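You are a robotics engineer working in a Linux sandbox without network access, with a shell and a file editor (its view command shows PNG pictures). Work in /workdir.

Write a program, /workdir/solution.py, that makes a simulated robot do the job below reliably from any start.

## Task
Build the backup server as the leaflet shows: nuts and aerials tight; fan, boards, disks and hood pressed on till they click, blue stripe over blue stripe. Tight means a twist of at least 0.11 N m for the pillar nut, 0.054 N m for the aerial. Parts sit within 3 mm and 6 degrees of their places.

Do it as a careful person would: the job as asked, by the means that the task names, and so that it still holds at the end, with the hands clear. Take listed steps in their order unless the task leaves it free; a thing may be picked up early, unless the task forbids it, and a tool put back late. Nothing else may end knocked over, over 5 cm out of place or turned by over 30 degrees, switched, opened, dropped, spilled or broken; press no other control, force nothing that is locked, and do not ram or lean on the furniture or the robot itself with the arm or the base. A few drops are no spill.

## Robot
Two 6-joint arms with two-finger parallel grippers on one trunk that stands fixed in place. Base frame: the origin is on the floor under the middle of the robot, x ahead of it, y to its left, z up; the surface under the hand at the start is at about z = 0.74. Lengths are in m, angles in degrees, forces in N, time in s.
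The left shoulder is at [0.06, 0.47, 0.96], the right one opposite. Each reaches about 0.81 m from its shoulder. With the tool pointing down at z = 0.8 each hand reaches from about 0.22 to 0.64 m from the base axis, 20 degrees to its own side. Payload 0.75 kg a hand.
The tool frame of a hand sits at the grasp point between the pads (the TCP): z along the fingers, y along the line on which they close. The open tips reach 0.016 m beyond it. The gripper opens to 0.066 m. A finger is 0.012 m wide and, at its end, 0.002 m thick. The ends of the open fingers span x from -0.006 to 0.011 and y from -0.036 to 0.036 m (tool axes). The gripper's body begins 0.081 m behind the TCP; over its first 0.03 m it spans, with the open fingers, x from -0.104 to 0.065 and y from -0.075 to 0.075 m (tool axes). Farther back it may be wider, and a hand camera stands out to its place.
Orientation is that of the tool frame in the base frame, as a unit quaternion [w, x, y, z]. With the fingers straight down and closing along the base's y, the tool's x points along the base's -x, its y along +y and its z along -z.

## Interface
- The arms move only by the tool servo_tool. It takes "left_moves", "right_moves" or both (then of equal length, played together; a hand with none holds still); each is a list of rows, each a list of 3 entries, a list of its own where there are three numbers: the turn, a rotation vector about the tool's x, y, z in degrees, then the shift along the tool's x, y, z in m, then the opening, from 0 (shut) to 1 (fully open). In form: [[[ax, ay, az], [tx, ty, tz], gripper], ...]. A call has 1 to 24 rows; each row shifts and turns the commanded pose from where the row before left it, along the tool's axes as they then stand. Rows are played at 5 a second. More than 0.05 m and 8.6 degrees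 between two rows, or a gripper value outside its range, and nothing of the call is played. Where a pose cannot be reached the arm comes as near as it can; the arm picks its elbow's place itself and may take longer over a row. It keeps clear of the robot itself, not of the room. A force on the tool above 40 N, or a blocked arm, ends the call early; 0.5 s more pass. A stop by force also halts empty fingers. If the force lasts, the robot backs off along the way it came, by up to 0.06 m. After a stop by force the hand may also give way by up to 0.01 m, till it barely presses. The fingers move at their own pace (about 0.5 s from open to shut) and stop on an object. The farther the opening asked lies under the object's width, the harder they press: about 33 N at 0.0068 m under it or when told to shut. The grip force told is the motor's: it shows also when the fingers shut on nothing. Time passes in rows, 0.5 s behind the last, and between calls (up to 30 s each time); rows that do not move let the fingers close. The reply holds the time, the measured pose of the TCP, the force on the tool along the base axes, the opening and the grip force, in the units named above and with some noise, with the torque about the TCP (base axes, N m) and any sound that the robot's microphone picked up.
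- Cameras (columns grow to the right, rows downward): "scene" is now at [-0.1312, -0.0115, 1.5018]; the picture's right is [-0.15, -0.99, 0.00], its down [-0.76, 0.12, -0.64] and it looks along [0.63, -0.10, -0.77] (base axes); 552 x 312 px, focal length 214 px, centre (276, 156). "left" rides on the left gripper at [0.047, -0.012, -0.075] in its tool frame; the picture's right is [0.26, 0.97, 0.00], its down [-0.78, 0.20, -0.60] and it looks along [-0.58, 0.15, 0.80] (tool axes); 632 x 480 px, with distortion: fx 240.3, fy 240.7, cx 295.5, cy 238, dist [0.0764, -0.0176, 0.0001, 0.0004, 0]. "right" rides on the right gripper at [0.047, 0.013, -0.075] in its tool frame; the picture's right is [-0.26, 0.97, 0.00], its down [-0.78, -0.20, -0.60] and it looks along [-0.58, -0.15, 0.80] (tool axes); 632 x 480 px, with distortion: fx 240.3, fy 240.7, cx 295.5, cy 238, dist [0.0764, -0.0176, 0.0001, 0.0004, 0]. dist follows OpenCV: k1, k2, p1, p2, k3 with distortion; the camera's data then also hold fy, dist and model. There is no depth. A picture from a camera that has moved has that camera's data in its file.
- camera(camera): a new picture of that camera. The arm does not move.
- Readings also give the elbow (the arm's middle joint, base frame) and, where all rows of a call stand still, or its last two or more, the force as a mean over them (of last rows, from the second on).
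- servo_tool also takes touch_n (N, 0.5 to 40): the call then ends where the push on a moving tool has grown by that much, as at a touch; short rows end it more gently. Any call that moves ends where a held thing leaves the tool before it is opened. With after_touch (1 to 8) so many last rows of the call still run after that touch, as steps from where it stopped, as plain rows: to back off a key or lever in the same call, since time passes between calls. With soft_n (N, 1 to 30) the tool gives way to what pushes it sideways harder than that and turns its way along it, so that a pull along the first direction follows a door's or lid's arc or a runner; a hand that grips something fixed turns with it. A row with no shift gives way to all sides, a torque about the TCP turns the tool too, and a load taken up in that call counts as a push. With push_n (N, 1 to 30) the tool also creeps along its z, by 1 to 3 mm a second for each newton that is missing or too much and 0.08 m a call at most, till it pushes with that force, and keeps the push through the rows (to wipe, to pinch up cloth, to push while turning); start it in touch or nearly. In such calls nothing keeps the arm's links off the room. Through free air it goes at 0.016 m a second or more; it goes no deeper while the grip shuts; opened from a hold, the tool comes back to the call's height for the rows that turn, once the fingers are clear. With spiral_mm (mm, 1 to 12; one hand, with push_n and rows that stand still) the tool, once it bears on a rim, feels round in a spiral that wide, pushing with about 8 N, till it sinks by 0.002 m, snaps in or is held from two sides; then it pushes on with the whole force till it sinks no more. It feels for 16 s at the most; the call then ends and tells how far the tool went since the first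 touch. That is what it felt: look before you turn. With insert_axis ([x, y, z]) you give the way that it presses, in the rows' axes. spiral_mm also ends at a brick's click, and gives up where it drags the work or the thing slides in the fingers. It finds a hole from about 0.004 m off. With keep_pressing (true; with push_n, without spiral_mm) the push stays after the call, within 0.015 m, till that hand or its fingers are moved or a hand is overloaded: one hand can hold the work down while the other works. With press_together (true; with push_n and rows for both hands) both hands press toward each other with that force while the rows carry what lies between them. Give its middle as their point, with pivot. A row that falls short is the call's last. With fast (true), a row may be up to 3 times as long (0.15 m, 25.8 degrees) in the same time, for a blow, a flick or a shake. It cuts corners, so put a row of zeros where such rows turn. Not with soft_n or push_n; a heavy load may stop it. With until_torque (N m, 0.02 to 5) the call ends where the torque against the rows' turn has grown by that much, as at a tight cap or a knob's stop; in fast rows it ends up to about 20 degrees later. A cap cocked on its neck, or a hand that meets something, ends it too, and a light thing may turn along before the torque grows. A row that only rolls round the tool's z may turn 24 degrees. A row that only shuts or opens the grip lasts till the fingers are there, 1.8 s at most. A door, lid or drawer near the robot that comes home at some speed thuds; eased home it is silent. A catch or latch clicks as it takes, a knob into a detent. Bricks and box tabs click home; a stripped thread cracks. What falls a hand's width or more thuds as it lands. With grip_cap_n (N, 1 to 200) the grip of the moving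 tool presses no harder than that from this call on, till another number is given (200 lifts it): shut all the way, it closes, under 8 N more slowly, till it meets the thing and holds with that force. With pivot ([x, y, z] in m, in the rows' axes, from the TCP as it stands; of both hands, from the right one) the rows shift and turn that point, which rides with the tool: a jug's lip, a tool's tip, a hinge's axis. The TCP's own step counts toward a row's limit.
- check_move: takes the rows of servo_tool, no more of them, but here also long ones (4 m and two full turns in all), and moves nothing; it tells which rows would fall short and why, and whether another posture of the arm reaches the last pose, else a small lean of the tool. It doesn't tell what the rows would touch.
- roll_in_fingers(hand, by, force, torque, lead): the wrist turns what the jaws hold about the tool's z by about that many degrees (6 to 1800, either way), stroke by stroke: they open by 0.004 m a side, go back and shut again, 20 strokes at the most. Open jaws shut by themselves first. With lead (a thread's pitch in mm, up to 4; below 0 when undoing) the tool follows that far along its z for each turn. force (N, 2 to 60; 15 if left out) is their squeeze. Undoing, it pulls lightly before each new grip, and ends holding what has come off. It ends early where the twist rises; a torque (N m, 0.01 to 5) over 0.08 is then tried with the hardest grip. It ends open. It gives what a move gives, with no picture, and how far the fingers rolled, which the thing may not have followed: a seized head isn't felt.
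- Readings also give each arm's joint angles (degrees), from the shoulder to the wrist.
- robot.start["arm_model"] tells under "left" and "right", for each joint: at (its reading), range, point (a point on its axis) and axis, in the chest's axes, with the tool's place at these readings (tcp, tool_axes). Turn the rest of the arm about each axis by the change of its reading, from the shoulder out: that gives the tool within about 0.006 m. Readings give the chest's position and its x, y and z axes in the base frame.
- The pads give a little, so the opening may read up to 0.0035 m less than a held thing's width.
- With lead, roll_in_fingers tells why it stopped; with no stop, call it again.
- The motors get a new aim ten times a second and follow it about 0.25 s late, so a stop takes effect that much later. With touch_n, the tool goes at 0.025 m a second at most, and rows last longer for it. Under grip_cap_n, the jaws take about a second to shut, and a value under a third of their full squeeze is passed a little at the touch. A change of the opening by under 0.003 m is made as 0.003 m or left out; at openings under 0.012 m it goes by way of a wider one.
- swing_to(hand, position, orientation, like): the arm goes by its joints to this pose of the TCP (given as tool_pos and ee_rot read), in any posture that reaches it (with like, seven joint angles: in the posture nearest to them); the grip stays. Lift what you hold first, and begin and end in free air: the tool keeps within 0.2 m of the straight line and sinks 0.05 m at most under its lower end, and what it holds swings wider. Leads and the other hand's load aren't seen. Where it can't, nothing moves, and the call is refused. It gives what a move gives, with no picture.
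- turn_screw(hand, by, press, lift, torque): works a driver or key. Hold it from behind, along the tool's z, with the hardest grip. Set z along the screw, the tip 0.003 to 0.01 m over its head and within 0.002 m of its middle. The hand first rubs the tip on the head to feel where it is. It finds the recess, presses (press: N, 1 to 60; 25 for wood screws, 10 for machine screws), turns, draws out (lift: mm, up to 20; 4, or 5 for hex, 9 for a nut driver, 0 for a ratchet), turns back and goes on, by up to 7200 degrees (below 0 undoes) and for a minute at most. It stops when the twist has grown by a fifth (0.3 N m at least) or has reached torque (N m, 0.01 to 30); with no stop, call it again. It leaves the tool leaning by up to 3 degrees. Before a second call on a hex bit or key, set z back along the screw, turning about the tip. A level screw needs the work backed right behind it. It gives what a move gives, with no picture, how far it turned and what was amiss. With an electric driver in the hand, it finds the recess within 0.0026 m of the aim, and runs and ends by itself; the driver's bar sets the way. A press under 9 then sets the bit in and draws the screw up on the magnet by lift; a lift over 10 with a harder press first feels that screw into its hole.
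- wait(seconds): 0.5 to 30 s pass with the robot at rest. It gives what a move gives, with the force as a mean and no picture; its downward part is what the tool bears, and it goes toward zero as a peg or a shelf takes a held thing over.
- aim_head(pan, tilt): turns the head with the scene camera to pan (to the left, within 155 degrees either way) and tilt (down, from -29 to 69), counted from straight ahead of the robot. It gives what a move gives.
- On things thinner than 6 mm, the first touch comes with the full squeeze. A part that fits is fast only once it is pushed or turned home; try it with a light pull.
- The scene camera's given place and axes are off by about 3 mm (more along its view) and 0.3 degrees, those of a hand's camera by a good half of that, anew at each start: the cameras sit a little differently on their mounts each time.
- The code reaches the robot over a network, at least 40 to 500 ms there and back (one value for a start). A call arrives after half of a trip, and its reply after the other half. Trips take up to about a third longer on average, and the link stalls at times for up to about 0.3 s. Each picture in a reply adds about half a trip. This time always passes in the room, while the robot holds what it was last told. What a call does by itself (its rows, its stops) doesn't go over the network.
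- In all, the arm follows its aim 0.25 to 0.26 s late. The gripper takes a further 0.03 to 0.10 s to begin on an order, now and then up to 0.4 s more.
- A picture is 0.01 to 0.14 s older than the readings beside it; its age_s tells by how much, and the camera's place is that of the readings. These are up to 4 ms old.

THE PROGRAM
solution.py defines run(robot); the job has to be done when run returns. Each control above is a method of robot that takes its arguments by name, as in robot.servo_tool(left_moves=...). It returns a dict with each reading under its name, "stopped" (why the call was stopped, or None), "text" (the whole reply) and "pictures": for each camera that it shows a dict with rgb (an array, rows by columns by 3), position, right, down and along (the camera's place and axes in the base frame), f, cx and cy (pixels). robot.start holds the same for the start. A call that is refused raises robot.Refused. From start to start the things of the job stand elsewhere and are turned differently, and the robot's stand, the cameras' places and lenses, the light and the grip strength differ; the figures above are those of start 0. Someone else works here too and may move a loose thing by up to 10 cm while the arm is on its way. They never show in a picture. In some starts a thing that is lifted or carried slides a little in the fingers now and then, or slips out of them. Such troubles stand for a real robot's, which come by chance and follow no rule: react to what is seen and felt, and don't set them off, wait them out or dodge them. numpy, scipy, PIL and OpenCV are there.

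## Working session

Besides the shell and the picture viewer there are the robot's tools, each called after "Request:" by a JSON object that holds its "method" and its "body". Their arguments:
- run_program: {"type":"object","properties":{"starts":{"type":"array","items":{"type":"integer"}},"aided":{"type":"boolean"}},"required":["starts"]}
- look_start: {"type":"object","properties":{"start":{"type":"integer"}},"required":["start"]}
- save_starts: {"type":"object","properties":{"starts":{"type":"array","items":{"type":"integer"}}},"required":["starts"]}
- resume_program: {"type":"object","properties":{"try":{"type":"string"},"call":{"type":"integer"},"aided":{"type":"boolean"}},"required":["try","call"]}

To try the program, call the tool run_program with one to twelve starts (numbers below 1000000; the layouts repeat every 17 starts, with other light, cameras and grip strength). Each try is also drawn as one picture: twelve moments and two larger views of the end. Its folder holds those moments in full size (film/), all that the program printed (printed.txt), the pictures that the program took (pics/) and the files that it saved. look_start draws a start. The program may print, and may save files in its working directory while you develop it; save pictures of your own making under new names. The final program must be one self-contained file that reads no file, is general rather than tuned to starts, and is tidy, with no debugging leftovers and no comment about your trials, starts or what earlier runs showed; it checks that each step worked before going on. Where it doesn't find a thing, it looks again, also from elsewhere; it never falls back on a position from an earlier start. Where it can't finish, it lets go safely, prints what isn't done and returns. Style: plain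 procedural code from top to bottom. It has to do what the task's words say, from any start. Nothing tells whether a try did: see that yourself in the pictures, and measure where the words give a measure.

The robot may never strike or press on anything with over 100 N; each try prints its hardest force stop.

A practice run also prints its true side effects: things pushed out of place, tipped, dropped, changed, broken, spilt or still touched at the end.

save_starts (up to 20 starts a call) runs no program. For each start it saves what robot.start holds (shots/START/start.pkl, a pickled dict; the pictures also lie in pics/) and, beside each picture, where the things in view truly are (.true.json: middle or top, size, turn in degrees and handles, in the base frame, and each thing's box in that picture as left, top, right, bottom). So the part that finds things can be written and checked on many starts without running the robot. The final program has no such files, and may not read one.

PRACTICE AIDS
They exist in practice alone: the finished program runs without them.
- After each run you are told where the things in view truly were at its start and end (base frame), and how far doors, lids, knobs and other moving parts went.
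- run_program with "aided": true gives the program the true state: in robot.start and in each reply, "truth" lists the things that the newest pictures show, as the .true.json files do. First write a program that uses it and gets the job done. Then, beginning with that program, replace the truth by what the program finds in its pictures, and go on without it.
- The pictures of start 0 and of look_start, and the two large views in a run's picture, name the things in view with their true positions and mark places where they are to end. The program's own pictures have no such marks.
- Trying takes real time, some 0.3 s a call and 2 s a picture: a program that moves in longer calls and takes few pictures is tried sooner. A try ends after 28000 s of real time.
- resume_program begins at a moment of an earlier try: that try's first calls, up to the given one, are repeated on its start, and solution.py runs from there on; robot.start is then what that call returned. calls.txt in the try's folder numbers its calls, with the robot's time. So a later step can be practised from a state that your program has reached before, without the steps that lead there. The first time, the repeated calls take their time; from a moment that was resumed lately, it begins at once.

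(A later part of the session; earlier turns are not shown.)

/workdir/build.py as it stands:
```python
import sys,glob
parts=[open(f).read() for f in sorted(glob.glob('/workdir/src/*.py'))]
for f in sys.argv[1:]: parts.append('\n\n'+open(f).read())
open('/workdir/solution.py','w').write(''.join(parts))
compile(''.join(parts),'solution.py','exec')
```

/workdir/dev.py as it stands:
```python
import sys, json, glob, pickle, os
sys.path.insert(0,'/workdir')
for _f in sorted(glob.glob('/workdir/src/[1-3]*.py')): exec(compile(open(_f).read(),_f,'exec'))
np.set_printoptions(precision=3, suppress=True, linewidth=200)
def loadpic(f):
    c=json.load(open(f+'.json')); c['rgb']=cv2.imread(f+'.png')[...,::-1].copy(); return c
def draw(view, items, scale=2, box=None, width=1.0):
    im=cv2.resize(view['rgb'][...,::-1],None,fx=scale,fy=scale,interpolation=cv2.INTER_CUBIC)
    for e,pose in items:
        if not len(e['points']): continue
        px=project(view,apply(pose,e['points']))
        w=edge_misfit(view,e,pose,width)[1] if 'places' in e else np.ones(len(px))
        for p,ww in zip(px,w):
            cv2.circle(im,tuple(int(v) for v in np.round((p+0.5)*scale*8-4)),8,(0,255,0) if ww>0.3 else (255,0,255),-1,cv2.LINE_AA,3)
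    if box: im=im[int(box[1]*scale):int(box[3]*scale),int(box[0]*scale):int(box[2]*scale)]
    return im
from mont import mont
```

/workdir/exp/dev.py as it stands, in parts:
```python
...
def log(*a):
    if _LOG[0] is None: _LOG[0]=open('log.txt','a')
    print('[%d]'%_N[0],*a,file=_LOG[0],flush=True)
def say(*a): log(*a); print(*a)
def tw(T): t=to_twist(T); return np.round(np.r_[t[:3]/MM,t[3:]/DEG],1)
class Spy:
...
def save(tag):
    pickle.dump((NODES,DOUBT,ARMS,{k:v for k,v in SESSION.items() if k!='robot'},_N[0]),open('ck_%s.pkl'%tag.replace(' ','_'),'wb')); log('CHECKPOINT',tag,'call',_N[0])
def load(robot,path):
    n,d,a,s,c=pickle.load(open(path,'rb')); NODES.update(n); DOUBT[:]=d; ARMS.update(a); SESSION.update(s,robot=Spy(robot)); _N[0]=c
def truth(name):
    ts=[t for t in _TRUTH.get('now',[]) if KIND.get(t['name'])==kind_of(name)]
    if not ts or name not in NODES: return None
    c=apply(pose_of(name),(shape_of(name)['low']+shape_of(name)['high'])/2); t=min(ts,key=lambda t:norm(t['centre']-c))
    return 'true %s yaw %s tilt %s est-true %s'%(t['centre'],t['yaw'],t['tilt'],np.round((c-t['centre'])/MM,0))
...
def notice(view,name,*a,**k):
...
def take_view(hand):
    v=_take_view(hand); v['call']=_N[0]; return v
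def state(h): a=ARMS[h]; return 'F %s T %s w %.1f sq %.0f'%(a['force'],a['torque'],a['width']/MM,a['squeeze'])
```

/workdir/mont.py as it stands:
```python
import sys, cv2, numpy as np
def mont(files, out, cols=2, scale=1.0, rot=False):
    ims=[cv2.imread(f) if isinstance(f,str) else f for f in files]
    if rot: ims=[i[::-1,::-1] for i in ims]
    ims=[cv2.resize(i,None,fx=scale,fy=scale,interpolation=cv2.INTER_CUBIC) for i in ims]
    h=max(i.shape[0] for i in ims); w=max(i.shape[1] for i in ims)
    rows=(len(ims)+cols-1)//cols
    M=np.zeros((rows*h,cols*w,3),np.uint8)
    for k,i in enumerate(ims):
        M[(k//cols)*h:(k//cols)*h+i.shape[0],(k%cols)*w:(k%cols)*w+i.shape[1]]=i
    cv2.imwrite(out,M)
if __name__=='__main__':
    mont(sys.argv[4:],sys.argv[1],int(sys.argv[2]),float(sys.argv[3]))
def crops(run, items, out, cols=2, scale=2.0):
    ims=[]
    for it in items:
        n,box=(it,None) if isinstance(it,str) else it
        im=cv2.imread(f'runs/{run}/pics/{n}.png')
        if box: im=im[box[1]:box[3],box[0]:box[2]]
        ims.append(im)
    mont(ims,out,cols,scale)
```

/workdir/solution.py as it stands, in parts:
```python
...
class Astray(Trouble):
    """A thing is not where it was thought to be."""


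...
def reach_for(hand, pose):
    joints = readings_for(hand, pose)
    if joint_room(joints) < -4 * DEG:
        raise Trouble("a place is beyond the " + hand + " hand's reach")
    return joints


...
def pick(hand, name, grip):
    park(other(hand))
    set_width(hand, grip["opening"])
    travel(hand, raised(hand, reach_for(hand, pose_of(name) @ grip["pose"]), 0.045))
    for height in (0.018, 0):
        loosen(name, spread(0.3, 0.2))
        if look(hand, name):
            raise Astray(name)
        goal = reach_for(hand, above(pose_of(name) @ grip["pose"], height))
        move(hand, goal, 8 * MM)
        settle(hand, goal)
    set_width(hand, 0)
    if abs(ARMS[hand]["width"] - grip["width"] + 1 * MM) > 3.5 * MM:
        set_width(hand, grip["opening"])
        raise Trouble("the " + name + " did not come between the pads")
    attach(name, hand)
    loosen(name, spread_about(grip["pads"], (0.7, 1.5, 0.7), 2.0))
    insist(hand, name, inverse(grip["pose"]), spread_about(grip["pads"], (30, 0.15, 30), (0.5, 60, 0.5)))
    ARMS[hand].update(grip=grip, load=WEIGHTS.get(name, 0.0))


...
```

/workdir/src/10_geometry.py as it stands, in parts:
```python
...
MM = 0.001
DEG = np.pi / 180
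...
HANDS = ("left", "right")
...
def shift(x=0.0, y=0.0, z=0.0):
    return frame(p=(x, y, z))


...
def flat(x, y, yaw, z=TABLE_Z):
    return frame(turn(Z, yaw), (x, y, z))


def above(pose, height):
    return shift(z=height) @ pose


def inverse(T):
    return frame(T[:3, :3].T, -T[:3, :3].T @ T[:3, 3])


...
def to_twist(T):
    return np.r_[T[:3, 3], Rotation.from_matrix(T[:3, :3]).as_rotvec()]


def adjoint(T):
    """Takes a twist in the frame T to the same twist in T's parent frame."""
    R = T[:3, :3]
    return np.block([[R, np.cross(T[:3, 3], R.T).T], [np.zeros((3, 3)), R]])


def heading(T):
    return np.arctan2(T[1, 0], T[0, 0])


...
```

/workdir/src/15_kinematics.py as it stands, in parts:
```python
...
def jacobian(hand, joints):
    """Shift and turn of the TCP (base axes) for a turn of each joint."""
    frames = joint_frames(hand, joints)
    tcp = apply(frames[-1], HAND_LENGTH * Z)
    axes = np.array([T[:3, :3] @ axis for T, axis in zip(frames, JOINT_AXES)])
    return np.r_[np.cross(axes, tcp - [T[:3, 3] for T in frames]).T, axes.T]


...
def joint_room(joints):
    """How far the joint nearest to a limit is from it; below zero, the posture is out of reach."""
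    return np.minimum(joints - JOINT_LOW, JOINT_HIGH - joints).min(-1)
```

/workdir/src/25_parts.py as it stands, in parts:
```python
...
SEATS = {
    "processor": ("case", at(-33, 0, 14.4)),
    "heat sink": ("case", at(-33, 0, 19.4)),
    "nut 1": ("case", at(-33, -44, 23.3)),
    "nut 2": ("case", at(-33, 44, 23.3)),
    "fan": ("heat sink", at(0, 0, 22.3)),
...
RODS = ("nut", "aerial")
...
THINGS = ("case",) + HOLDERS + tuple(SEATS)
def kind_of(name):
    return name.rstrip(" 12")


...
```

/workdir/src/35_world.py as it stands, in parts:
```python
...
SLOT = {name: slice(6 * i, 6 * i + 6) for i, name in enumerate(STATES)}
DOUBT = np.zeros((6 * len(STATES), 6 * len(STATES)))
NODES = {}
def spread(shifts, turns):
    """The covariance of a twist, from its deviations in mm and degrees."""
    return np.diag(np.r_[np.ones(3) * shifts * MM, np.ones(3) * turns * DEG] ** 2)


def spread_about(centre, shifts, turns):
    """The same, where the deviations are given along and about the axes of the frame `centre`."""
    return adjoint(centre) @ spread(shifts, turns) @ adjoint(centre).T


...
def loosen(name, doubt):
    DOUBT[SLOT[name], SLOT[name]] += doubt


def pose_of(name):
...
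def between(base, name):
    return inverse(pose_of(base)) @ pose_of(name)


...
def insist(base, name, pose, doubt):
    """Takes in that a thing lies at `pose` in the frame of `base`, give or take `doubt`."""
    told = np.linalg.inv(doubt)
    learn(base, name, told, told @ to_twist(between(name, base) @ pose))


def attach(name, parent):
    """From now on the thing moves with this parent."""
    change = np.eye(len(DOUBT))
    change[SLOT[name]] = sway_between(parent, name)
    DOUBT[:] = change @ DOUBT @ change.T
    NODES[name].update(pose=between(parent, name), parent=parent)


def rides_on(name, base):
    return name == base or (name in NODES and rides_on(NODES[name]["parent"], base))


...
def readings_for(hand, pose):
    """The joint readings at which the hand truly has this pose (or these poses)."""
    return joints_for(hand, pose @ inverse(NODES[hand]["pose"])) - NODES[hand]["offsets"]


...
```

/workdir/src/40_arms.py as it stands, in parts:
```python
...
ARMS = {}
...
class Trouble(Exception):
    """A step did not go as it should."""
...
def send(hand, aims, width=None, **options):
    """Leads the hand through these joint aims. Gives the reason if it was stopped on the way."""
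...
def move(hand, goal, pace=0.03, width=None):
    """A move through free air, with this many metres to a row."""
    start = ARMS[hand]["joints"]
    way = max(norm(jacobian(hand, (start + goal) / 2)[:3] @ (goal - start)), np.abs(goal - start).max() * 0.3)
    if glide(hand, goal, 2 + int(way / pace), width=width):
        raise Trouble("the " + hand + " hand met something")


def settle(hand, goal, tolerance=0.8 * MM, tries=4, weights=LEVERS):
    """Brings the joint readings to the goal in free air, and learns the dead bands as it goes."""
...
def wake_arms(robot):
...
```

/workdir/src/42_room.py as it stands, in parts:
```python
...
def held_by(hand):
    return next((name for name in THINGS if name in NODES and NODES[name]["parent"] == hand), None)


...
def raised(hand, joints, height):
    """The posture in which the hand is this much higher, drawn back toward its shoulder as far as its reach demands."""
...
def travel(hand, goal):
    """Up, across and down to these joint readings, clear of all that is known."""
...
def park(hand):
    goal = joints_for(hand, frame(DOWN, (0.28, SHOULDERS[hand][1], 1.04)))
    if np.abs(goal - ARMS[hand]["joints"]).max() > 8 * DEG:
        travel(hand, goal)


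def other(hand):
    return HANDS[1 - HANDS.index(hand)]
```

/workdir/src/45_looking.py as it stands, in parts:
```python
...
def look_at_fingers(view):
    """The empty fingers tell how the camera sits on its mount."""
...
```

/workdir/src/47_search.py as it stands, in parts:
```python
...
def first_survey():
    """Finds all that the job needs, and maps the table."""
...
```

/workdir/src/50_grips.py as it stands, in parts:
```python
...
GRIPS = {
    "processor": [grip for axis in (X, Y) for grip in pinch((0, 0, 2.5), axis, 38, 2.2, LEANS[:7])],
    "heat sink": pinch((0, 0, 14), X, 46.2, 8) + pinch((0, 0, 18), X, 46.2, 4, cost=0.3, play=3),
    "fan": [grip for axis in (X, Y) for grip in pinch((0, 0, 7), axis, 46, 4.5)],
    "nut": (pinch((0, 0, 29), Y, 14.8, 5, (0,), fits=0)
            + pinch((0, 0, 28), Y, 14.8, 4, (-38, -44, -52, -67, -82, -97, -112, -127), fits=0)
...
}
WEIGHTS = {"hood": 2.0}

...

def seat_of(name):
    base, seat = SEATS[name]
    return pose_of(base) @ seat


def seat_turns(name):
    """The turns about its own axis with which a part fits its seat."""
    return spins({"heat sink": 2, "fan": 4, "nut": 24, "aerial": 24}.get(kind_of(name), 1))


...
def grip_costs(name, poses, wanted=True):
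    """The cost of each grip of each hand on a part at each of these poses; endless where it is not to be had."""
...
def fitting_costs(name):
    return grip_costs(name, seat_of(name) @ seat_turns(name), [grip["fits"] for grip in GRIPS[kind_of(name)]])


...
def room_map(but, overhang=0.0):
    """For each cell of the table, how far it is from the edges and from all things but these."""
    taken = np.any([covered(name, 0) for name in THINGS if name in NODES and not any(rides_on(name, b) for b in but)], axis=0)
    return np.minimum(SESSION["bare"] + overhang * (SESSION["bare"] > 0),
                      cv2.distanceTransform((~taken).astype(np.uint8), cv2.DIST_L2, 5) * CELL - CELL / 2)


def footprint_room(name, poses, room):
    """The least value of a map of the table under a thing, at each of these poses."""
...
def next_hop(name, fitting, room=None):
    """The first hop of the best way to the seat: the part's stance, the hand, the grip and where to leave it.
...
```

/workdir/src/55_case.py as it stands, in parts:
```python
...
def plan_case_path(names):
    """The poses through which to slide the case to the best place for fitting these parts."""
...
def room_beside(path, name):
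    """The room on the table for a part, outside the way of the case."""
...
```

View /workdir/start0/pics/000_left.png

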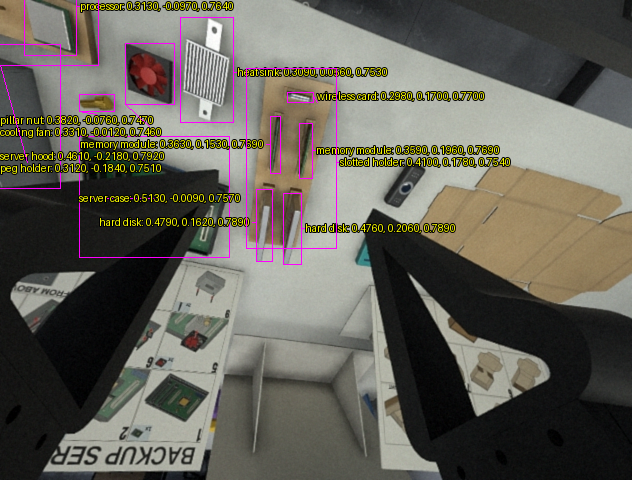

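```bash
cd /workdir; python3 - <<'EOF'
import re
p='src/35_world.py'; s=open(p).read()
s=s.replace('''def rides_on(name, base):''','''def reframe(name, offset):
    """Moves a thing's frame by this offset, with its doubt."""
    change = np.eye(len(DOUBT))
    change[SLOT[name], SLOT[name]] = adjoint(inverse(offset))
    DOUBT[:] = change @ DOUBT @ change.T
    NODES[name]["pose"] = NODES[name]["pose"] @ offset


def rides_on(name, base):''')
open(p,'w').write(s)
EOF
cat > src/60_handling.py <<'EOF'


# ---------------------------------------------------------------- taking and leaving

class Astray(Trouble):
    """A thing is not where it was thought to be."""


def look(hand, *names):
    """Takes a picture and learns from it where the held part and these things are."""
    view, held = take_view(hand), held_by(hand)
    if held is None:
        look_at_fingers(view)
    elif held != "case":
        loosen(held, slip(hand, 0.25, 0.4))
        if notice(view, held) is False:
            loosen(held, slip(hand, 4, 9))
            notice(view, held)
    for name in names:
        if notice(view, name) is False:
            loosen(name, spread((3, 3, 0.3), (0.2, 0.2, 2)))
            if not notice(view, name):
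                raise Astray(name)


def slip(hand, shifts, turns):
    """The doubt that comes of the held part sliding between the pads."""
    return spread_about(ARMS[hand]["grip"]["pads"], (shifts, 0.03, shifts), (0.1, turns, 0.1))


def reach_for(hand, pose):
    joints = readings_for(hand, pose)
    if joint_room(joints) < -4 * DEG:
        raise Trouble("a place is beyond the " + hand + " hand's reach")
    return joints


def set_width(hand, width):
    send(hand, [ARMS[hand]["aim"]] * 2, width)


def rise(hand, height):
    move(hand, raised(hand, ARMS[hand]["joints"], height), 6 * MM)


def pick(hand, name, stance, grip):
    """Closes the hand on a thing."""
    offset = inverse(pose_of(name)) @ stance
    tool = offset @ grip["pose"]
    park(other(hand))
    set_width(hand, grip["opening"])
    travel(hand, raised(hand, reach_for(hand, pose_of(name) @ tool), 0.05))
    for height in (0.02, 0):
        loosen(name, spread(0.3, 0.2))
        look(hand, name)
        goal = reach_for(hand, above(pose_of(name) @ tool, height))
        move(hand, goal, 8 * MM)
        settle(hand, goal)
    set_width(hand, 0)
    if not 0.4 * grip["width"] < ARMS[hand]["width"] > grip["width"] - 4.5 * MM or ARMS[hand]["width"] > grip["width"] + 2.5 * MM:
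        set_width(hand, grip["opening"])
        raise Trouble("the " + name + " did not come between the pads")
    reframe(name, offset)
    attach(name, hand)
    loosen(name, spread_about(grip["pads"], (0.7, 1.5, 0.7), 2.0))
    insist(hand, name, inverse(grip["pose"]), spread_about(grip["pads"], (30, 0.15, 30), (0.5, 60, 0.5)))
    ARMS[hand].update(grip=grip, load=WEIGHTS.get(name, 0.0))


def holding(hand, pose):
    """The joint readings at which the held part has this pose."""
    return reach_for(hand, pose @ inverse(NODES[held_by(hand)]["pose"]))


def on_table(name, shifts):
    """Takes in that a thing stands flat on the table."""
    pose = pose_of(name)
    insist(None, name, flat(pose[0, 3], pose[1, 3], heading(pose)), spread((300, 300, shifts), (0.1, 0.1, 300)))


def let_go(hand, parent):
    """Opens the hand and leaves the part with this parent."""
    name, grip = held_by(hand), ARMS[hand]["grip"]
    attach(name, parent)
    ARMS[hand]["load"] = 0.0
    set_width(hand, grip["opening"])


def put(hand, target):
    """Sets the held part down on the table."""
    name = held_by(hand)
    travel(hand, raised(hand, holding(hand, target), 0.03))
    look(hand)
    goal = holding(hand, above(target, 4 * MM))
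    move(hand, goal, 6 * MM)
    settle(hand, goal, 1.5 * MM)
    glide(hand, holding(hand, above(target, -2 * MM)), 6)
    glide(hand, ARMS[hand]["joints"], 1)
    let_go(hand, None)
    loosen(name, spread(1.5, 3))
    if target[2, 2] > 0.99:
        on_table(name, 0.3)
    rise(hand, 0.04)
    look(hand, name)


def slide_case(path):
    """Draws the case along these poses, taking a new hold where an arm's reach ends."""
    while len(path) > 1:
        worst = np.maximum.accumulate(grip_costs("case", path), 0)
        gain = np.arange(len(path))[:, None, None] * 1.0 - 6 * worst
        last, h, g = np.unravel_index(gain[1:].argmax(), gain[1:].shape)
        if not np.isfinite(gain[1:].max()):
            raise Trouble("the case is out of reach")
        hand = HANDS[h]
        pick(hand, "case", pose_of("case"), GRIPS["case"][g])
        for pose in list(path[5:last + 1:5]) + [path[last + 1]] * 2:
            glide(hand, holding(hand, pose), 8)
            loosen("case", spread_about(ARMS[hand]["grip"]["pads"], 1.5, 2.5))
            look(hand, "case")
            on_table("case", 2.0)
        glide(hand, ARMS[hand]["joints"], 1)
        let_go(hand, None)
        loosen("case", spread(1.0, 1.5))
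        on_table("case", 0.2)
        rise(hand, 0.05)
        look(hand, "case")
        path = path[last + 1:]
EOF
cat >> src/55_case.py <<'EOF'


def fitting_costs_at(case, name):
    """The costs of fitting a part once the case stands at this pose."""
    here, NODES["case"]["pose"] = NODES["case"]["pose"], case
    costs = fitting_costs(name)
    NODES["case"]["pose"] = here
    return costs
EOF
python3 - <<'EOF'
p='/workdir/src/50_grips.py'; s=open(p).read()
s=s.replace('''def seat_of(name):
    base, seat = SEATS[name]
    return pose_of(base) @ seat
''','''def seat_of(name):
    """Where a part belongs; where what takes it is not in place yet, where it will belong."""
    if name == "case":
        return pose_of(name)
    base, seat = SEATS[name]
    return (pose_of(base) if rides_on(base, "case") else seat_of(base)) @ seat
''')
s=s.replace('WEIGHTS = {"hood": 2.0}','WEIGHTS = {"hood": 2.0, "case": 4.0}')
open(p,'w').write(s)
EOF
cat > src/65_ways.py <<'EOF'


# ---------------------------------------------------------------- bringing things to where they are needed

def fetch(name, fitting, room=None):
    """Takes a part in a grip that serves to fit it, setting it down between grips as needed. Gives the hand.

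    With `room` given, it only leaves the part within that.
    """
    for _ in range(6):
        stance, hand, grip, target = next_hop(name, fitting, room)
        if held_by(hand) != name:
            pick(hand, name, stance, grip)
            rise(hand, 0.03)
            look(hand)
        if target is None:
            return hand
        put(hand, target)
        if room is not None:
            return None
    raise Trouble("the " + name + " does not come to hand")


def bring_case(names):
    """Slides the case to where these parts can be fitted, first moving what lies in its way."""
    path = plan_case_path(names)
    for name in sorted(filter(movable, THINGS), key=lambda name: kind_of(name) in RODS):
        beside = room_beside(path, name)
        if footprint_room(name, pose_of(name), beside) < 0.004:
            fetch(name, fitting_costs_at(path[-1], name), np.minimum(beside, room_map([name])))
    slide_case(path)
EOF
cat >> exp/dev.py <<'EOF'
def _wrap(fname,after=None):
    f=globals()[fname]
    def g(*a,**k):
        d=lambda x: x if isinstance(x,str) else ('lean %s w %.0f'%(x['lean'],x['width']/MM) if isinstance(x,dict) else (np.round(np.r_[x[:3,3]/MM,heading(x)/DEG,np.arccos(np.clip(x[2,2],-1,1))/DEG]).astype(int) if getattr(x,'shape',0)==(4,4) else (x if np.isscalar(x) else '.')))
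        log(fname,*[d(x) for x in a]); t=time.time(); r=f(*a,**k)
        if after: log('  ',fname,'done %.0fs'%(time.time()-t),after(*a))
        return r
    globals()[fname]=g
_wrap('pick',lambda h,n,*a:(state(h),tw(NODES[n]['pose']@ARMS[h]['grip']['pose'])))
_wrap('put',lambda h,*a:state(h)); _wrap('let_go',lambda h,*a:state(h)); _wrap('plan_case_path',lambda *a:''); _wrap('next_hop',lambda *a:'')
EOF
cat > exp/e_slide.py <<'EOF'
_glide=glide
def glide(hand,goal,*a,**k):
    r=_glide(hand,goal,*a,**k)
    if held_by(hand)=='case': log('  glide',state(hand),'short',np.round(jacobian(hand,goal)@(goal-ARMS[hand]['joints'])/np.repeat([MM,DEG],3),1),'inhand',tw(NODES['case']['pose']@ARMS[hand]['grip']['pose']))
    return r
def run(robot):
    wake_arms(Spy(robot)); first_survey(); save('survey')
    try: bring_case(list(SEATS))
    except Trouble as e: say('TROUBLE',repr(e))
    save('case'); say(truth('case'), heading(pose_of('case'))/DEG)
EOF
python3 build.py exp/dev.py exp/e_slide.py
```

```text
(no output)
```

Request:
{"method": "run_program", "body": {"starts": [7,11,3], "aided": true}}

```text
start 7: the program ran to its end; ended at 122 s after 70 calls; force stops 0; side effects: server case is still touched; picture: runs/021_start7/film.png
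truly, at the start (base frame, m): server case middle [0.562, 0.002, 0.757], turned -85.0 degrees; processor middle [0.317, -0.055, 0.764], turned -82.0 degrees; heat sink middle [0.334, 0.054, 0.753], turned 38.0 degrees; pillar nut middle [0.342, -0.137, 0.761], turned -24.0 degrees; pillar nut middle [0.391, -0.328, 0.747], turned -117.0 degrees; cooling fan middle [0.318, 0.191, 0.746], turned -98.0 degrees; memory module middle [0.461, 0.222, 0.769], turned -87.0 degrees; memory module middle [0.463, 0.178, 0.769], turned -87.0 degrees; wireless card middle [0.399, 0.196, 0.77], turned -87.0 degrees; hard disk middle [0.578, 0.228, 0.789], turned -87.0 degrees; hard disk middle [0.58, 0.184, 0.789], turned -87.0 degrees; server hood middle [0.543, -0.24, 0.792], turned 6.0 degrees; aerial middle [0.335, -0.19, 0.796], turned -82.0 degrees; aerial middle [0.341, -0.235, 0.796], turned -82.0 degrees; peg holder middle [0.329, -0.141, 0.751], turned -82.0 degrees; slotted holder middle [0.512, 0.202, 0.754], turned -87.0 degrees
truly, at the end (base frame, m): server case middle [0.541, -0.004, 0.757], turned -50.0 degrees; processor middle [0.317, -0.055, 0.764], turned -82.0 degrees; heat sink middle [0.328, 0.329, 0.753], turned -1.0 degrees; pillar nut middle [0.342, -0.137, 0.761], turned -24.0 degrees; pillar nut middle [0.391, -0.328, 0.747], turned -117.0 degrees; cooling fan middle [0.318, 0.191, 0.746], turned -98.0 degrees; memory module middle [0.461, 0.222, 0.769], turned -87.0 degrees; memory module middle [0.463, 0.178, 0.769], turned -87.0 degrees; wireless card middle [0.399, 0.196, 0.77], turned -87.0 degrees; hard disk middle [0.578, 0.228, 0.789], turned -87.0 degrees; hard disk middle [0.58, 0.184, 0.789], turned -87.0 degrees; server hood middle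 [0.543, -0.24, 0.792], turned 6.0 degrees; aerial middle [0.335, -0.19, 0.796], turned -82.0 degrees; aerial middle [0.341, -0.235, 0.796], turned -82.0 degrees; slotted holder middle [0.512, 0.202, 0.754], turned -87.0 degrees; peg holder middle [0.329, -0.141, 0.751], turned -82.0 degrees
truly, parts that move: brown pizza box left front ear turns from 90 (shut) to 0 (open) degrees: -0 at the start, -0 to -0 on the way, -0 at the end; brown pizza box left side turns from 90 (shut) to 0 (open) degrees: -0 at the start, -0 to -0 on the way, -0 at the end; brown pizza box inner wall turns from 90 (shut) to 0 (open) degrees: -0 at the start, -0 to -0 on the way, -0 at the end
TROUBLE Astray('case')
true [0.541, -0.004, 0.757] yaw -50.0 tilt 0 est-true [-0.  9.  4.] -31.30280690822616

start 11: the program ran to its end; ended at 250 s after 122 calls; force stops 0; side effects: none; picture: runs/021_start11/film.png
truly, at the start (base frame, m): server case middle [0.526, 0.024, 0.757], turned -92.0 degrees; processor middle [0.3, -0.076, 0.764], turned -87.0 degrees; heat sink middle [0.3, 0.107, 0.753], turned -88.0 degrees; pillar nut middle [0.272, 0.22, 0.747], turned 148.0 degrees; pillar nut middle [0.237, 0.202, 0.747], turned -156.0 degrees; cooling fan middle [0.311, -0.007, 0.746], turned -86.0 degrees; memory module middle [0.401, 0.262, 0.769], turned -79.0 degrees; memory module middle [0.41, 0.219, 0.769], turned -79.0 degrees; wireless card middle [0.344, 0.228, 0.77], turned -79.0 degrees; hard disk middle [0.516, 0.285, 0.789], turned -79.0 degrees; hard disk middle [0.525, 0.241, 0.789], turned -79.0 degrees; server hood middle [0.48, -0.185, 0.792], turned -1.0 degrees; aerial middle [0.308, -0.213, 0.796], turned -87.0 degrees; aerial middle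 [0.31, -0.258, 0.796], turned -87.0 degrees; slotted holder middle [0.454, 0.25, 0.754], turned -79.0 degrees; peg holder middle [0.305, -0.163, 0.751], turned -87.0 degrees
truly, at the end (base frame, m): server case middle [0.332, 0.041, 0.757], turned 171.0 degrees; processor middle [0.3, -0.076, 0.764], turned -87.0 degrees; heat sink middle [0.307, 0.344, 0.753], turned -90.0 degrees; cooling fan middle [0.425, 0.356, 0.746], turned -165.0 degrees; server hood middle [0.48, -0.185, 0.792], turned -1.0 degrees; aerial middle [0.308, -0.213, 0.796], turned -87.0 degrees; aerial middle [0.31, -0.258, 0.796], turned -87.0 degrees; peg holder middle [0.305, -0.163, 0.751], turned -87.0 degrees; slotted holder middle [0.454, 0.25, 0.754], turned -79.0 degrees; webcam middle [0.375, 0.425, 0.749], turned -6.0 degrees; leaflet middle [0.723, 0.006, 0.873], turned -89.0 degrees; usb hub middle [0.505, 0.43, 0.748], turned 5.0 degrees
truly, parts that move: brown pizza box left front ear turns from 90 (shut) to 0 (open) degrees: -0 at the start, -0 to -0 on the way, -0 at the end; brown pizza box inner wall turns from 90 (shut) to 0 (open) degrees: -0 at the start, -0 to -0 on the way, -0 at the end; brown pizza box front wall turns from 90 (shut) to 0 (open) degrees: -0 at the start, -0 to -0 on the way, -0 at the end
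true [0.332, 0.041, 0.757] yaw 171.0 tilt 0 est-true [ 3. -3. -1.] 170.4462339282059

start 3: the program ran to its end; ended at 273 s after 144 calls; force stops 0; side effects: none; picture: runs/021_start3/film.png
truly, at the start (base frame, m): server case middle [0.547, 0.045, 0.757], turned -92.0 degrees; processor middle [0.318, -0.053, 0.764], turned -82.0 degrees; heat sink middle [0.342, 0.106, 0.753], turned -90.0 degrees; pillar nut middle [0.394, 0.161, 0.747], turned -158.0 degrees; pillar nut middle [0.382, -0.191, 0.747], turned 4.0 degrees; cooling fan middle [0.413, -0.054, 0.746], turned -97.0 degrees; memory module middle [0.431, 0.277, 0.769], turned -95.0 degrees; memory module middle [0.427, 0.233, 0.769], turned -95.0 degrees; wireless card middle [0.366, 0.261, 0.77], turned -95.0 degrees; hard disk middle [0.547, 0.266, 0.789], turned -95.0 degrees; hard disk middle [0.543, 0.223, 0.789], turned -95.0 degrees; server hood middle [0.544, -0.185, 0.792], turned -5.0 degrees; aerial middle [0.338, -0.189, 0.796], turned -82.0 degrees; aerial middle [0.344, -0.234, 0.796], turned -82.0 degrees; peg holder middle [0.331, -0.14, 0.751], turned -82.0 degrees; slotted holder middle [0.478, 0.251, 0.754], turned -95.0 degrees
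truly, at the end (base frame, m): server case middle [0.354, 0.097, 0.757], turned 87.0 degrees; processor middle [0.318, -0.053, 0.764], turned -82.0 degrees; heat sink middle [0.576, 0.349, 0.753], turned 89.0 degrees; pillar nut middle [0.383, 0.364, 0.757], turned 34.0 degrees; pillar nut middle [0.382, -0.191, 0.747], turned 4.0 degrees; cooling fan middle [0.413, -0.054, 0.746], turned -97.0 degrees; memory module middle [0.431, 0.277, 0.769], turned -95.0 degrees; memory module middle [0.427, 0.233, 0.769], turned -95.0 degrees; wireless card middle [0.366, 0.261, 0.77], turned -95.0 degrees; hard disk middle [0.547, 0.266, 0.789], turned -95.0 degrees; hard disk middle [0.543, 0.223, 0.789], turned -95.0 degrees; server hood middle [0.544, -0.185, 0.792], turned -5.0 degrees; aerial middle [0.338, -0.189, 0.796], turned -82.0 degrees; aerial middle [0.344, -0.234, 0.796], turned -82.0 degrees; slotted holder middle [0.478, 0.251, 0.754], turned -95.0 degrees; peg holder middle [0.331, -0.14, 0.751], turned -82.0 degrees
truly, parts that move: brown pizza box left front ear turns from 90 (shut) to 0 (open) degrees: -0 at the start, -0 to -0 on the way, -0 at the end
true [0.354, 0.097, 0.757] yaw 87.0 tilt 0 est-true [-1.  1. -1.] 87.79332070200381
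```

```bash
cd /workdir; cat runs/021_start7/log.txt | cut -c1-220 | tail -42; grep glide runs/021_start11/log.txt | cut -c1-200
```

```text
[19] CHECKPOINT survey call 19
[19] plan_case_path .
[19]    plan_case_path done 10s 
[19] next_hop heat sink . .
[19]    next_hop done 1s 
[19] pick left heat sink [338  55 740  38   0] lean 0 w 46
[23]    see heat sink True share 0.78 n 629 surprise 1.1 [ 0.6  0.5 -0.9 -0.1 -0.   0.2]
[28]    see heat sink True share 0.74 n 655 surprise 0.6 [ 0.2  0.  -0.1 -0.  -0.   0. ]
[33]    pick done 22s ('F [ 2.9 -6.3 -0.2] T [0.06 0.07 0.02] w 45.1 sq 33', array([-0. ,  0. , -0.2, -0. ,  0.2, -0. ]))
[35]    see heat sink True share 0.67 n 572 surprise 0.5 [ 0.1 -0.2 -0.1 -0.1 -0.   0.2]
[35] put left [332 330 740   0   0]
[39]    see heat sink True share 0.71 n 566 surprise 0.4 [-0.   0.1  0.  -0.  -0.  -0.1]
[42] let_go left .
[43]    let_go done 1s F [ 0.9 -0.6 -0.5] T [ 0.05  0.01 -0.03] w 56.0 sq 0
[45]    see heat sink True share 0.79 n 637 surprise 0.6 [-0.5 -0.  -0.3 -0.1 -0.  -0. ]
[45]    put done 20s F [-0.5  0.5 -3.9] T [-0.05 -0.04 -0.01] w 56.0 sq 0
[45] pick right case [567   5 740 -84   0] lean 40 w 10
[52]    see case True share 0.66 n 1112 surprise 1.9 [-2.   0.1  1.8 -0.2  0.1 -0. ]
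[58]    see case True share 0.69 n 876 surprise 0.7 [-0.1 -0.2  0.1  0.1 -0.   0.1]
[64]    pick done 33s ('F [ 2.1  2.9 -0.9] T [-0.09 -0.17 -0.1 ] w 9.2 sq 33', array([ 1.3,  0. ,  0.5,  0. , -0.1,  0. ]))
[65]   glide F [ 9.1  9.  -6.5] T [-0.01  0.06 -0.25] w 9.2 sq 33 short [-5.5  3.5 -0.6  0.4  0.8  0.1] inhand [ 1.3  0.   0.5  0.  -0.1  0. ]
[66]    see case True share 0.59 n 693 surprise 0.6 [-0.1 -0.3 -0.2 -0.5  0.7 -1. ]
[67]   glide F [ 7.6  8.  -6.1] T [ 0.05  0.14 -0.2 ] w 9.2 sq 33 short [-5.6  4.3 -0.  -0.1  0.3  0.6] inhand [ 1.8 -0.1  0.6  0.1  0.4  1.2]
[68]    see case True share 0.59 n 699 surprise 0.2 [ 0.  -0.1 -0.3 -0.4  0.1 -0. ]
[69]    <servo_tool> stopped in row 11 (right hand): the held thing left the tool; the commanded pose is now the measured one ['stopped in row 11 (right hand): the held thing left the tool; the commanded pose is now the 
[69]   glide F [-0.7 -1.   1.5] T [ 0.03 -0.1   0.06] w 0.0 sq 26 short [-5.4  1.4 -4.6 -0.3  0.1  2.1] inhand [ 1.9 -0.1  0.8  0.1  0.7  1.2]
[70]    see case False share 0.13 n 672 surprise 2.8 [ 0.6 -0.3 -1.6 -5.1 -3.2 -3.1]
[70]    see case False share 0.10 n 683 surprise 2.4 [ 5.5  0.9 -0.5 -3.7 -1.8  1.8]
[70] TROUBLE Astray('case')
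[70] CHECKPOINT case call 70
[70] true [0.541, -0.004, 0.757] yaw -50.0 tilt 0 est-true [-0.  9.  4.] -31.30280690822616
[97]   glide F [ 6.7 -8.8 -4.6] T [ 0.05 -0.01  0.23] w 9.2 sq 34 short [-6.1 -4.6 -0.7 -0.3  1.   0.1] inhand [ 0.5  0.   0.1  0.   0.1 -0. ]
[99]   glide F [ 6.4 -7.2 -4.6] T [-0.06  0.15  0.15] w 9.2 sq 33 short [-4.7 -2.6 -1.4 -0.1  0.7 -0.4] inhand [-0.1  0.  -0.2  0.2  1.2 -0.7]
[101]   glide F [ 6.  -7.4 -2.6] T [0.08 0.16 0.16] w 9.2 sq 33 short [-3.6 -1.3 -1.4  0.4  0.2 -0.7] inhand [-0.2  0.1 -0.1  0.5  1.7 -0.9]
[103]   glide F [-4.   2.9 -0.3] T [-0.17  0.06  0.45] w 9.6 sq 33 short [-5.9 -1.5 -1.7  0.8 -0.5 -2.3] inhand [-0.2  0.2  0.1  0.3  2.1 -1. ]
[105]   glide F [-5.   4.5  0.3] T [-0.01 -0.09  0.44] w 9.2 sq 33 short [-4.4 -1.3 -2.1  1.1 -0.6 -2.3] inhand [-0.1 -0.1  0.3 -0.8  2.7 -1.2]
[107]   glide F [ 8.3 -3.4 -0.5] T [ 0.25 -0.15  0.18] w 9.2 sq 33 short [-3.3 -0.1 -1.9  0.8 -0.4 -1.5] inhand [-0.2 -0.2  0.6 -1.2  3.8 -0.7]
[109]   glide F [ 7.8 -3.5 -3. ] T [ 0.   -0.14  0.09] w 9.2 sq 33 short [-6.4 -1.3 -1.7  1.  -0.2 -2. ] inhand [-0.4 -0.3  0.8 -1.   4.7 -0. ]
[111]   glide F [ 6.7 -2.6 -1.9] T [ 0.    0.   -0.01] w 9.2 sq 33 short [-7.  -2.5 -1.6  0.4 -0.3 -1.9] inhand [-0.5 -0.3  1.1 -1.   5.7  0.2]
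[113]   glide F [ 6.4 -4.7 -3.1] T [ 0.09  0.09 -0.03] w 9.2 sq 33 short [-8.6 -1.8 -1.6  0.4 -0.1 -2.2] inhand [-0.4 -0.3  1.3 -1.3  6.1  0.2]
[115]   glide F [ 6.6 -4.3 -2.4] T [ 0.09 -0.06 -0.01] w 9.2 sq 33 short [-6.6 -1.3 -1.9  0.4  0.  -2. ] inhand [-0.4 -0.3  1.6 -1.3  6.5  0.2]
[117]   glide F [-0.4  5.1  2. ] T [ 0.13 -0.14  0.3 ] w 9.2 sq 33 short [-6.2 -0.7 -1.6  0.5 -0.2 -2.1] inhand [-0.3 -0.3  1.8 -1.2  6.7  0.2]
[119]   glide F [-1.5  2.2 -4.3] T [ 0.16 -0.18 -0.02] w 9.2 sq 33 short [ 0.4  1.2 -0.9  0.2 -0.2 -0.4] inhand [-0.4 -0.3  1.9 -1.4  7.2  0.3]
```

```bash
cd /workdir; cat > src/70_fitting.py <<'EOF'


# ---------------------------------------------------------------- fitting a held part

def choose_seat(hand, name):
    """Of the turns with which the held part fits its seat, the easiest for this hand, in the frame of what takes it."""
    base, seat = SEATS[name]
    seats = seat @ seat_turns(name)
    costs = grip_costs(name, pose_of(base) @ seats, [grip is ARMS[hand]["grip"] for grip in GRIPS[kind_of(name)]])
    return seats[costs[:, HANDS.index(hand)].min(1).argmin()]


def off_seat(name, seat):
    """The twist from a part's seat to the part."""
    return to_twist(inverse(seat) @ between(SEATS[name][0], name))


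def over(hand, seat, height):
    """The joint readings at which the held part is this high over its seat."""
    return holding(hand, pose_of(SEATS[held_by(hand)][0]) @ seat @ shift(z=height))


def line_up(hand, seat, height, tolerance=0.5 * MM):
    """Holds the part this high over its seat, going by pictures that show both."""
    name = held_by(hand)
    base = SEATS[name][0]
    travel(hand, over(hand, seat, height + 0.03))
    for spare in (0.008, 0, 0):
        loosen(base, spread(0.1, 0.05))
        look(hand, base)
        goal = over(hand, seat, height + spare)
        if spare:
            move(hand, goal, 6 * MM)
        else:
            settle(hand, goal, tolerance, 6)
EOF
cat > exp/e_fit.py <<'EOF'
def rel(n,seat): t=off_seat(n,seat); return np.round(np.r_[t[:3]/MM,t[3:]/DEG],1)
def down(h,n,seat,f,z=0):
    r=glide(h,over(h,seat,z),4,np.r_[-f*Z,0,0,0]); say(' push',f,rel(n,seat),state(h),r or '')
def run(robot):
    load(robot,'/workdir/runs/021_start11/ck_case.pkl')
    for n,hh in (('processor',5),('heat sink',14)):
        h=fetch(n,fitting_costs(n)); save('held '+n)
        seat=choose_seat(h,n); line_up(h,seat,hh*MM); say(n,'lined',rel(n,seat),state(h)); save('lined '+n)
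        if hh>10: settle(h,over(h,seat,5*MM),0.5*MM); look(h,'case');  settle(h,over(h,seat,5*MM),0.5*MM); say(rel(n,seat))
        down(h,n,seat,2,-1*MM); down(h,n,seat,5,-1*MM); look(h,'case'); say(' seen',rel(n,seat),truth(n))
        glide(h,ARMS[h]['joints'],1); let_go(h,'case'); rise(h,0.03); loosen(n,spread(1,1)); look(h,'case',n); say(' left',rel(n,seat),truth(n),truth('case')); save('done '+n)
EOF
python3 build.py exp/dev.py exp/e_fit.py
```

```text
(no output)
```

Request:
{"method": "resume_program", "body": {"try": "021_start11", "call": 122, "aided": true}}

```text
start 11: the program crashed; ended at 432 s after 97 calls; force stops 0; side effects: none; picture: runs/022_start11/film.png
truly, at the start (base frame, m): server case middle [0.526, 0.024, 0.757], turned -92.0 degrees; processor middle [0.3, -0.076, 0.764], turned -87.0 degrees; heat sink middle [0.3, 0.107, 0.753], turned -88.0 degrees; pillar nut middle [0.272, 0.22, 0.747], turned 148.0 degrees; pillar nut middle [0.237, 0.202, 0.747], turned -156.0 degrees; cooling fan middle [0.311, -0.007, 0.746], turned -86.0 degrees; memory module middle [0.401, 0.262, 0.769], turned -79.0 degrees; memory module middle [0.41, 0.219, 0.769], turned -79.0 degrees; wireless card middle [0.344, 0.228, 0.77], turned -79.0 degrees; hard disk middle [0.516, 0.285, 0.789], turned -79.0 degrees; hard disk middle [0.525, 0.241, 0.789], turned -79.0 degrees; server hood middle [0.48, -0.185, 0.792], turned -1.0 degrees; aerial middle [0.308, -0.213, 0.796], turned -87.0 degrees; aerial middle [0.31, -0.258, 0.796], turned -87.0 degrees; slotted holder middle [0.454, 0.25, 0.754], turned -79.0 degrees; peg holder middle [0.305, -0.163, 0.751], turned -87.0 degrees
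truly, at the end (base frame, m): server case middle [0.332, 0.041, 0.757], turned 171.0 degrees; processor middle [0.365, 0.035, 0.759], turned 171.0 degrees; heat sink middle [0.386, 0.029, 0.774], turned -9.0 degrees; cooling fan middle [0.425, 0.356, 0.746], turned -165.0 degrees; server hood middle [0.48, -0.185, 0.792], turned -1.0 degrees; aerial middle [0.308, -0.213, 0.796], turned -87.0 degrees; aerial middle [0.31, -0.258, 0.796], turned -87.0 degrees; peg holder middle [0.305, -0.163, 0.751], turned -87.0 degrees; slotted holder middle [0.454, 0.25, 0.754], turned -79.0 degrees; leaflet middle [0.723, 0.006, 0.873], turned -89.0 degrees; webcam middle [0.375, 0.425, 0.749], turned -6.0 degrees
truly, parts that move: brown pizza box left front ear turns from 90 (shut) to 0 (open) degrees: -0 at the start, -0 to -0 on the way, -0 at the end; brown pizza box inner wall turns from 90 (shut) to 0 (open) degrees: -0 at the start, -0 to -0 on the way, -0 at the end; brown pizza box front wall turns from 90 (shut) to 0 (open) degrees: -0 at the start, -0 to -0 on the way, -0 at the end
processor lined [ 0.9  1.1  4.6  0.3 -0.1  0.2] F [-4.6 -6.5  0.8] T [ 0.08  0.   -0.01] w 36.3 sq 33
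 push 2 [-0.9 -0.6  0.4 -0.1  0.1  0.1] F [-3.2 -5.6  4.3] T [0.04 0.   0.03] w 36.3 sq 33 
 push 5 [-0.5 -0.4  0.3 -0.4  0.1  0. ] F [7.4 9.8 1. ] T [-0.07  0.01 -0.08] w 36.3 sq 33 
 seen [ 0.4  0.5  0.3 -1.  -0.1 -0.1] true [0.364, 0.035, 0.76] yaw 171.0 tilt 1 est-true [ 3. -2. -3.]
 left [ 0.2  0.4 -0.6 -0.7 -0.2 -0.1] true [0.364, 0.035, 0.76] yaw 170.0 tilt 0 est-true [ 3. -2. -4.] true [0.332, 0.041, 0.757] yaw 171.0 tilt 0 est-true [ 3. -2. -1.]
heat sink lined [-0.8 -0.9 13.2 -0.  -0.   0.2] F [ 3.1 -3.8 -3.9] T [ 0.1  -0.03  0.08] w 45.1 sq 33
[-2.3  1.8 11.6  0.5  0.7  0.1]
 push 2 [-2.8  2.3 11.6  0.6  0.6  0.2] F [-3.5  6.  23.7] T [0.26 0.16 0.02] w 45.1 sq 33 
 push 5 [-3.1  2.7 11.4  0.7  0.8  0.1] F [-4.2  6.5 28.6] T [0.28 0.23 0.12] w 45.1 sq 33 
 seen [-3.5  2.7 11.   0.4  0.8  0.2] true [0.368, 0.032, 0.786] yaw -9.0 tilt 0 est-true [ 3. -2. -2.]
Traceback (most recent call last):
  File "solution.py", line 1843, in run
    glide(h,ARMS[h]['joints'],1); let_go(h,'case'); rise(h,0.03); loosen(n,spread(1,1)); look(h,'case',n); say(' left',rel(n,seat),truth(n),truth('case')); save('done '+n)
                                                                                         ~~~~^^^^^^^^^^^^
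  File "solution.py", line 1602, in look
    raise Astray(name)
<run_path>.Astray: heat sink
```

```bash
cd /workdir; cut -c1-200 runs/022_start11/log.txt | tail -45; python3 -c "
import json
for t in json.load(open('shots/11/pics/000_scene.true.json')) if False else []: print(t)
"; ls shots/11 shots/11/* | head; ls runs/022_start11 | head -50
```

```text
[146]    see case True share 0.70 n 715 surprise 1.1 [ 0.3 -0.1  0.   0.  -0.   0.1]
[150]    see processor True share 0.49 n 184 surprise 4.4 [-0.   0.5 -0.1 -2.  -0.2 -0. ]
[150]    see case True share 0.67 n 564 surprise 1.3 [ 0.1 -0.1 -0.2  0.  -0.1  0. ]
[156] processor lined [ 0.9  1.1  4.6  0.3 -0.1  0.2] F [-4.6 -6.5  0.8] T [ 0.08  0.   -0.01] w 36.3 sq 33
[156] CHECKPOINT lined processor call 156
[157]  push 2 [-0.9 -0.6  0.4 -0.1  0.1  0.1] F [-3.2 -5.6  4.3] T [0.04 0.   0.03] w 36.3 sq 33 
[158]  push 5 [-0.5 -0.4  0.3 -0.4  0.1  0. ] F [7.4 9.8 1. ] T [-0.07  0.01 -0.08] w 36.3 sq 33 
[159]    see processor True share 0.56 n 183 surprise 1.6 [-0.   0.  -0.1 -0.7 -0.3 -0. ]
[159]    see case True share 0.65 n 577 surprise 1.7 [-0.2  0.2  0.2  0.  -0.   0. ]
[159]  seen [ 0.4  0.5  0.3 -1.  -0.1 -0.1] true [0.364, 0.035, 0.76] yaw 171.0 tilt 1 est-true [ 3. -2. -3.]
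[160] let_go right case
[161]    let_go done 2s F [ 2.7  4.8 -0.2] T [ 0.03  0.02 -0.01] w 48.5 sq 0
[163]    see case True share 0.67 n 792 surprise 0.8 [ 0.  -0.1 -0.1  0.   0.1 -0. ]
[163]    see processor True share 0.60 n 190 surprise 1.4 [ 0.7  0.9 -0.8  0.3 -0.1 -0.1]
[163]  left [ 0.2  0.4 -0.6 -0.7 -0.2 -0.1] true [0.364, 0.035, 0.76] yaw 170.0 tilt 0 est-true [ 3. -2. -4.] true [0.332, 0.041, 0.757] yaw 171.0 tilt 0 est-true [ 3. -2. -1.]
[163] CHECKPOINT done processor call 163
[163] next_hop heat sink . .
[163]    next_hop done 0s 
[163] pick left heat sink [309 342 740  90   0] lean 0 w 46
[170]    see heat sink True share 0.62 n 629 surprise 0.8 [ 0.3 -0.  -0.6  0.2  0.  -0.1]
[176]    see heat sink True share 0.59 n 649 surprise 0.8 [-0.   0.1 -0.2 -0.2  0.   0. ]
[182]    pick done 37s ('F [-1.4  0.   4.1] T [-0.15 -0.07  0.03] w 45.1 sq 32', array([ 3.2,  0. , -1.7, -0. ,  0.1,  0. ]))
[184]    see heat sink True share 0.54 n 572 surprise 1.2 [ 0.   0.5  0.4 -0.  -0.3 -0.3]
[184] CHECKPOINT held heat sink call 184
[188]    see heat sink True share 0.57 n 566 surprise 1.0 [-0.1 -0.2  0.1 -0.1  0.1  0. ]
[188]    see case True share 0.66 n 791 surprise 2.6 [-0.2  0.2  2.6 -0.1  0.   0.1]
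[190]    see heat sink True share 0.57 n 551 surprise 0.4 [-0.  -0.1 -0.  -0.   0.1  0. ]
[190]    see case True share 0.63 n 725 surprise 0.7 [-0.1 -0.1  0.1 -0.  -0.   0. ]
[197]    see heat sink True share 0.56 n 552 surprise 0.1 [0. 0. 0. 0. 0. 0.]
[197]    see case True share 0.63 n 715 surprise 0.7 [ 0.   0.  -0.1 -0.1 -0.1  0. ]
[203] heat sink lined [-0.8 -0.9 13.2 -0.  -0.   0.2] F [ 3.1 -3.8 -3.9] T [ 0.1  -0.03  0.08] w 45.1 sq 33
[203] CHECKPOINT lined heat sink call 203
[208]    see heat sink True share 0.56 n 565 surprise 0.5 [ 0.  -0.   0.1 -0.2  0.   0. ]
[208]    see case True share 0.65 n 702 surprise 2.7 [-0.4  0.1  0.2 -0.  -0.  -0. ]
[212] [-2.3  1.8 11.6  0.5  0.7  0.1]
[213]  push 2 [-2.8  2.3 11.6  0.6  0.6  0.2] F [-3.5  6.  23.7] T [0.26 0.16 0.02] w 45.1 sq 33 
[214]  push 5 [-3.1  2.7 11.4  0.7  0.8  0.1] F [-4.2  6.5 28.6] T [0.28 0.23 0.12] w 45.1 sq 33 
[215]    see heat sink True share 0.56 n 571 surprise 1.4 [-0.  -0.1  0.3 -0.3 -0.   0.1]
[215]    see case True share 0.66 n 716 surprise 4.0 [-0.4  0.1 -0.3  0.  -0.  -0. ]
[215]  seen [-3.5  2.7 11.   0.4  0.8  0.2] true [0.368, 0.032, 0.786] yaw -9.0 tilt 0 est-true [ 3. -2. -2.]
[216] let_go left case
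[217]    let_go done 2s F [-2.6  4.9  0.1] T [-0.09 -0.01  0.03] w 56.2 sq 0
[219]    see case True share 0.60 n 945 surprise 1.3 [ 0.4 -0.1 -0.2 -0.  -0.  -0. ]
[219]    see heat sink False share 0.15 n 658 surprise 2.4 [ 1.2 -1.2 -1.  -0.2 -0.9  1.1]
[219]    see heat sink False share 0.16 n 600 surprise 2.7 [-6.  -4.6  0.6  0.5 -0.5  1.7]
shots/11/start.pkl

shots/11:
pics
start.pkl

shots/11/pics:
000_left.json
000_left.png
000_left.true.json
calls.txt
ck_done_processor.pkl
ck_held_heat_sink.pkl
ck_held_processor.pkl
ck_lined_heat_sink.pkl
ck_lined_processor.pkl
film
film.png
log.txt
pics
printed.txt
see_0129.jpg
see_0134.jpg
see_0140.jpg
see_0144.jpg
see_0146.jpg
see_0150.jpg
see_0159.jpg
see_0163.jpg
see_0170.jpg
see_0176.jpg
see_0184.jpg
see_0188.jpg
see_0190.jpg
see_0197.jpg
see_0208.jpg
see_0215.jpg
see_0219.jpg
solution.py
```

```bash
cd /workdir; cat > m.py <<'EOF'
import sys,cv2,glob
from mont import mont
# usage: m.py run cols scale n[:x0,y0,x1,y1] ...   (n = call number; prefix r for raw picture)
run,cols,sc=sys.argv[1],int(sys.argv[2]),float(sys.argv[3]); ims=[]; box=None
run=glob.glob('runs/'+run+'*')[0]
for a in sys.argv[4:]:
    n,*b=a.split(':')
    if b: box=[int(v) for v in b[0].split(',')] if b[0] else None
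    if n[0]=='r':
        im=cv2.resize(cv2.imread(sorted(glob.glob(run+'/pics/*%03d_*.png'%int(n[1:])))[0]),None,fx=2,fy=2,interpolation=cv2.INTER_CUBIC)
    else: im=cv2.imread(run+'/see_%04d.jpg'%int(n))
    if box: im=im[2*box[1]:2*box[3],2*box[0]:2*box[2]]
    im=cv2.resize(im,None,fx=sc/2,fy=sc/2,interpolation=cv2.INTER_AREA if sc<2 else cv2.INTER_CUBIC); cv2.putText(im,n,(5,20),0,0.6,(0,255,255),2); ims.append(im)
mont(ims,'v/a.png',cols)
EOF
ls runs/022_start11/pics | head -8; python3 m.py 022 2 2 150:150,60,470,330 163 197 219; python3 -c "
import json
for t in json.load(open('shots/11/pics/000_scene.true.json')): print(t) if any(k in t['name'] for k in ('proc','sink','fan','nut','memory','wire','disk','aerial','server')) else 0
" | cut -c1-170
```

```text
152_left.json
152_left.png
160_right.json
160_right.png
166_right.json
166_right.png
172_right.json
172_right.pngTraceback (most recent call last):
  File "<string>", line 3, in <module>
    for t in json.load(open('shots/11/pics/000_scene.true.json')): print(t) if any(k in t['name'] for k in ('proc','sink','fan','nut','memory','wire','disk','aerial','server')) else 0
                                                                               ~~~^^^^^^^^^^^^^^^^^^^^^^^^^^^^^^^^^^^^^^^^^^^^^^^^^^^^^^^^^^^^^^^^^^^^^^^^^^^^^^^^^^^^^^^^^^^^^^
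  File "<string>", line 3, in <genexpr>
    for t in json.load(open('shots/11/pics/000_scene.true.json')): print(t) if any(k in t['name'] for k in ('proc','sink','fan','nut','memory','wire','disk','aerial','server')) else 0
                                                                                        ~^^^^^^^^
TypeError: string indices must be integers, not 'str'
```

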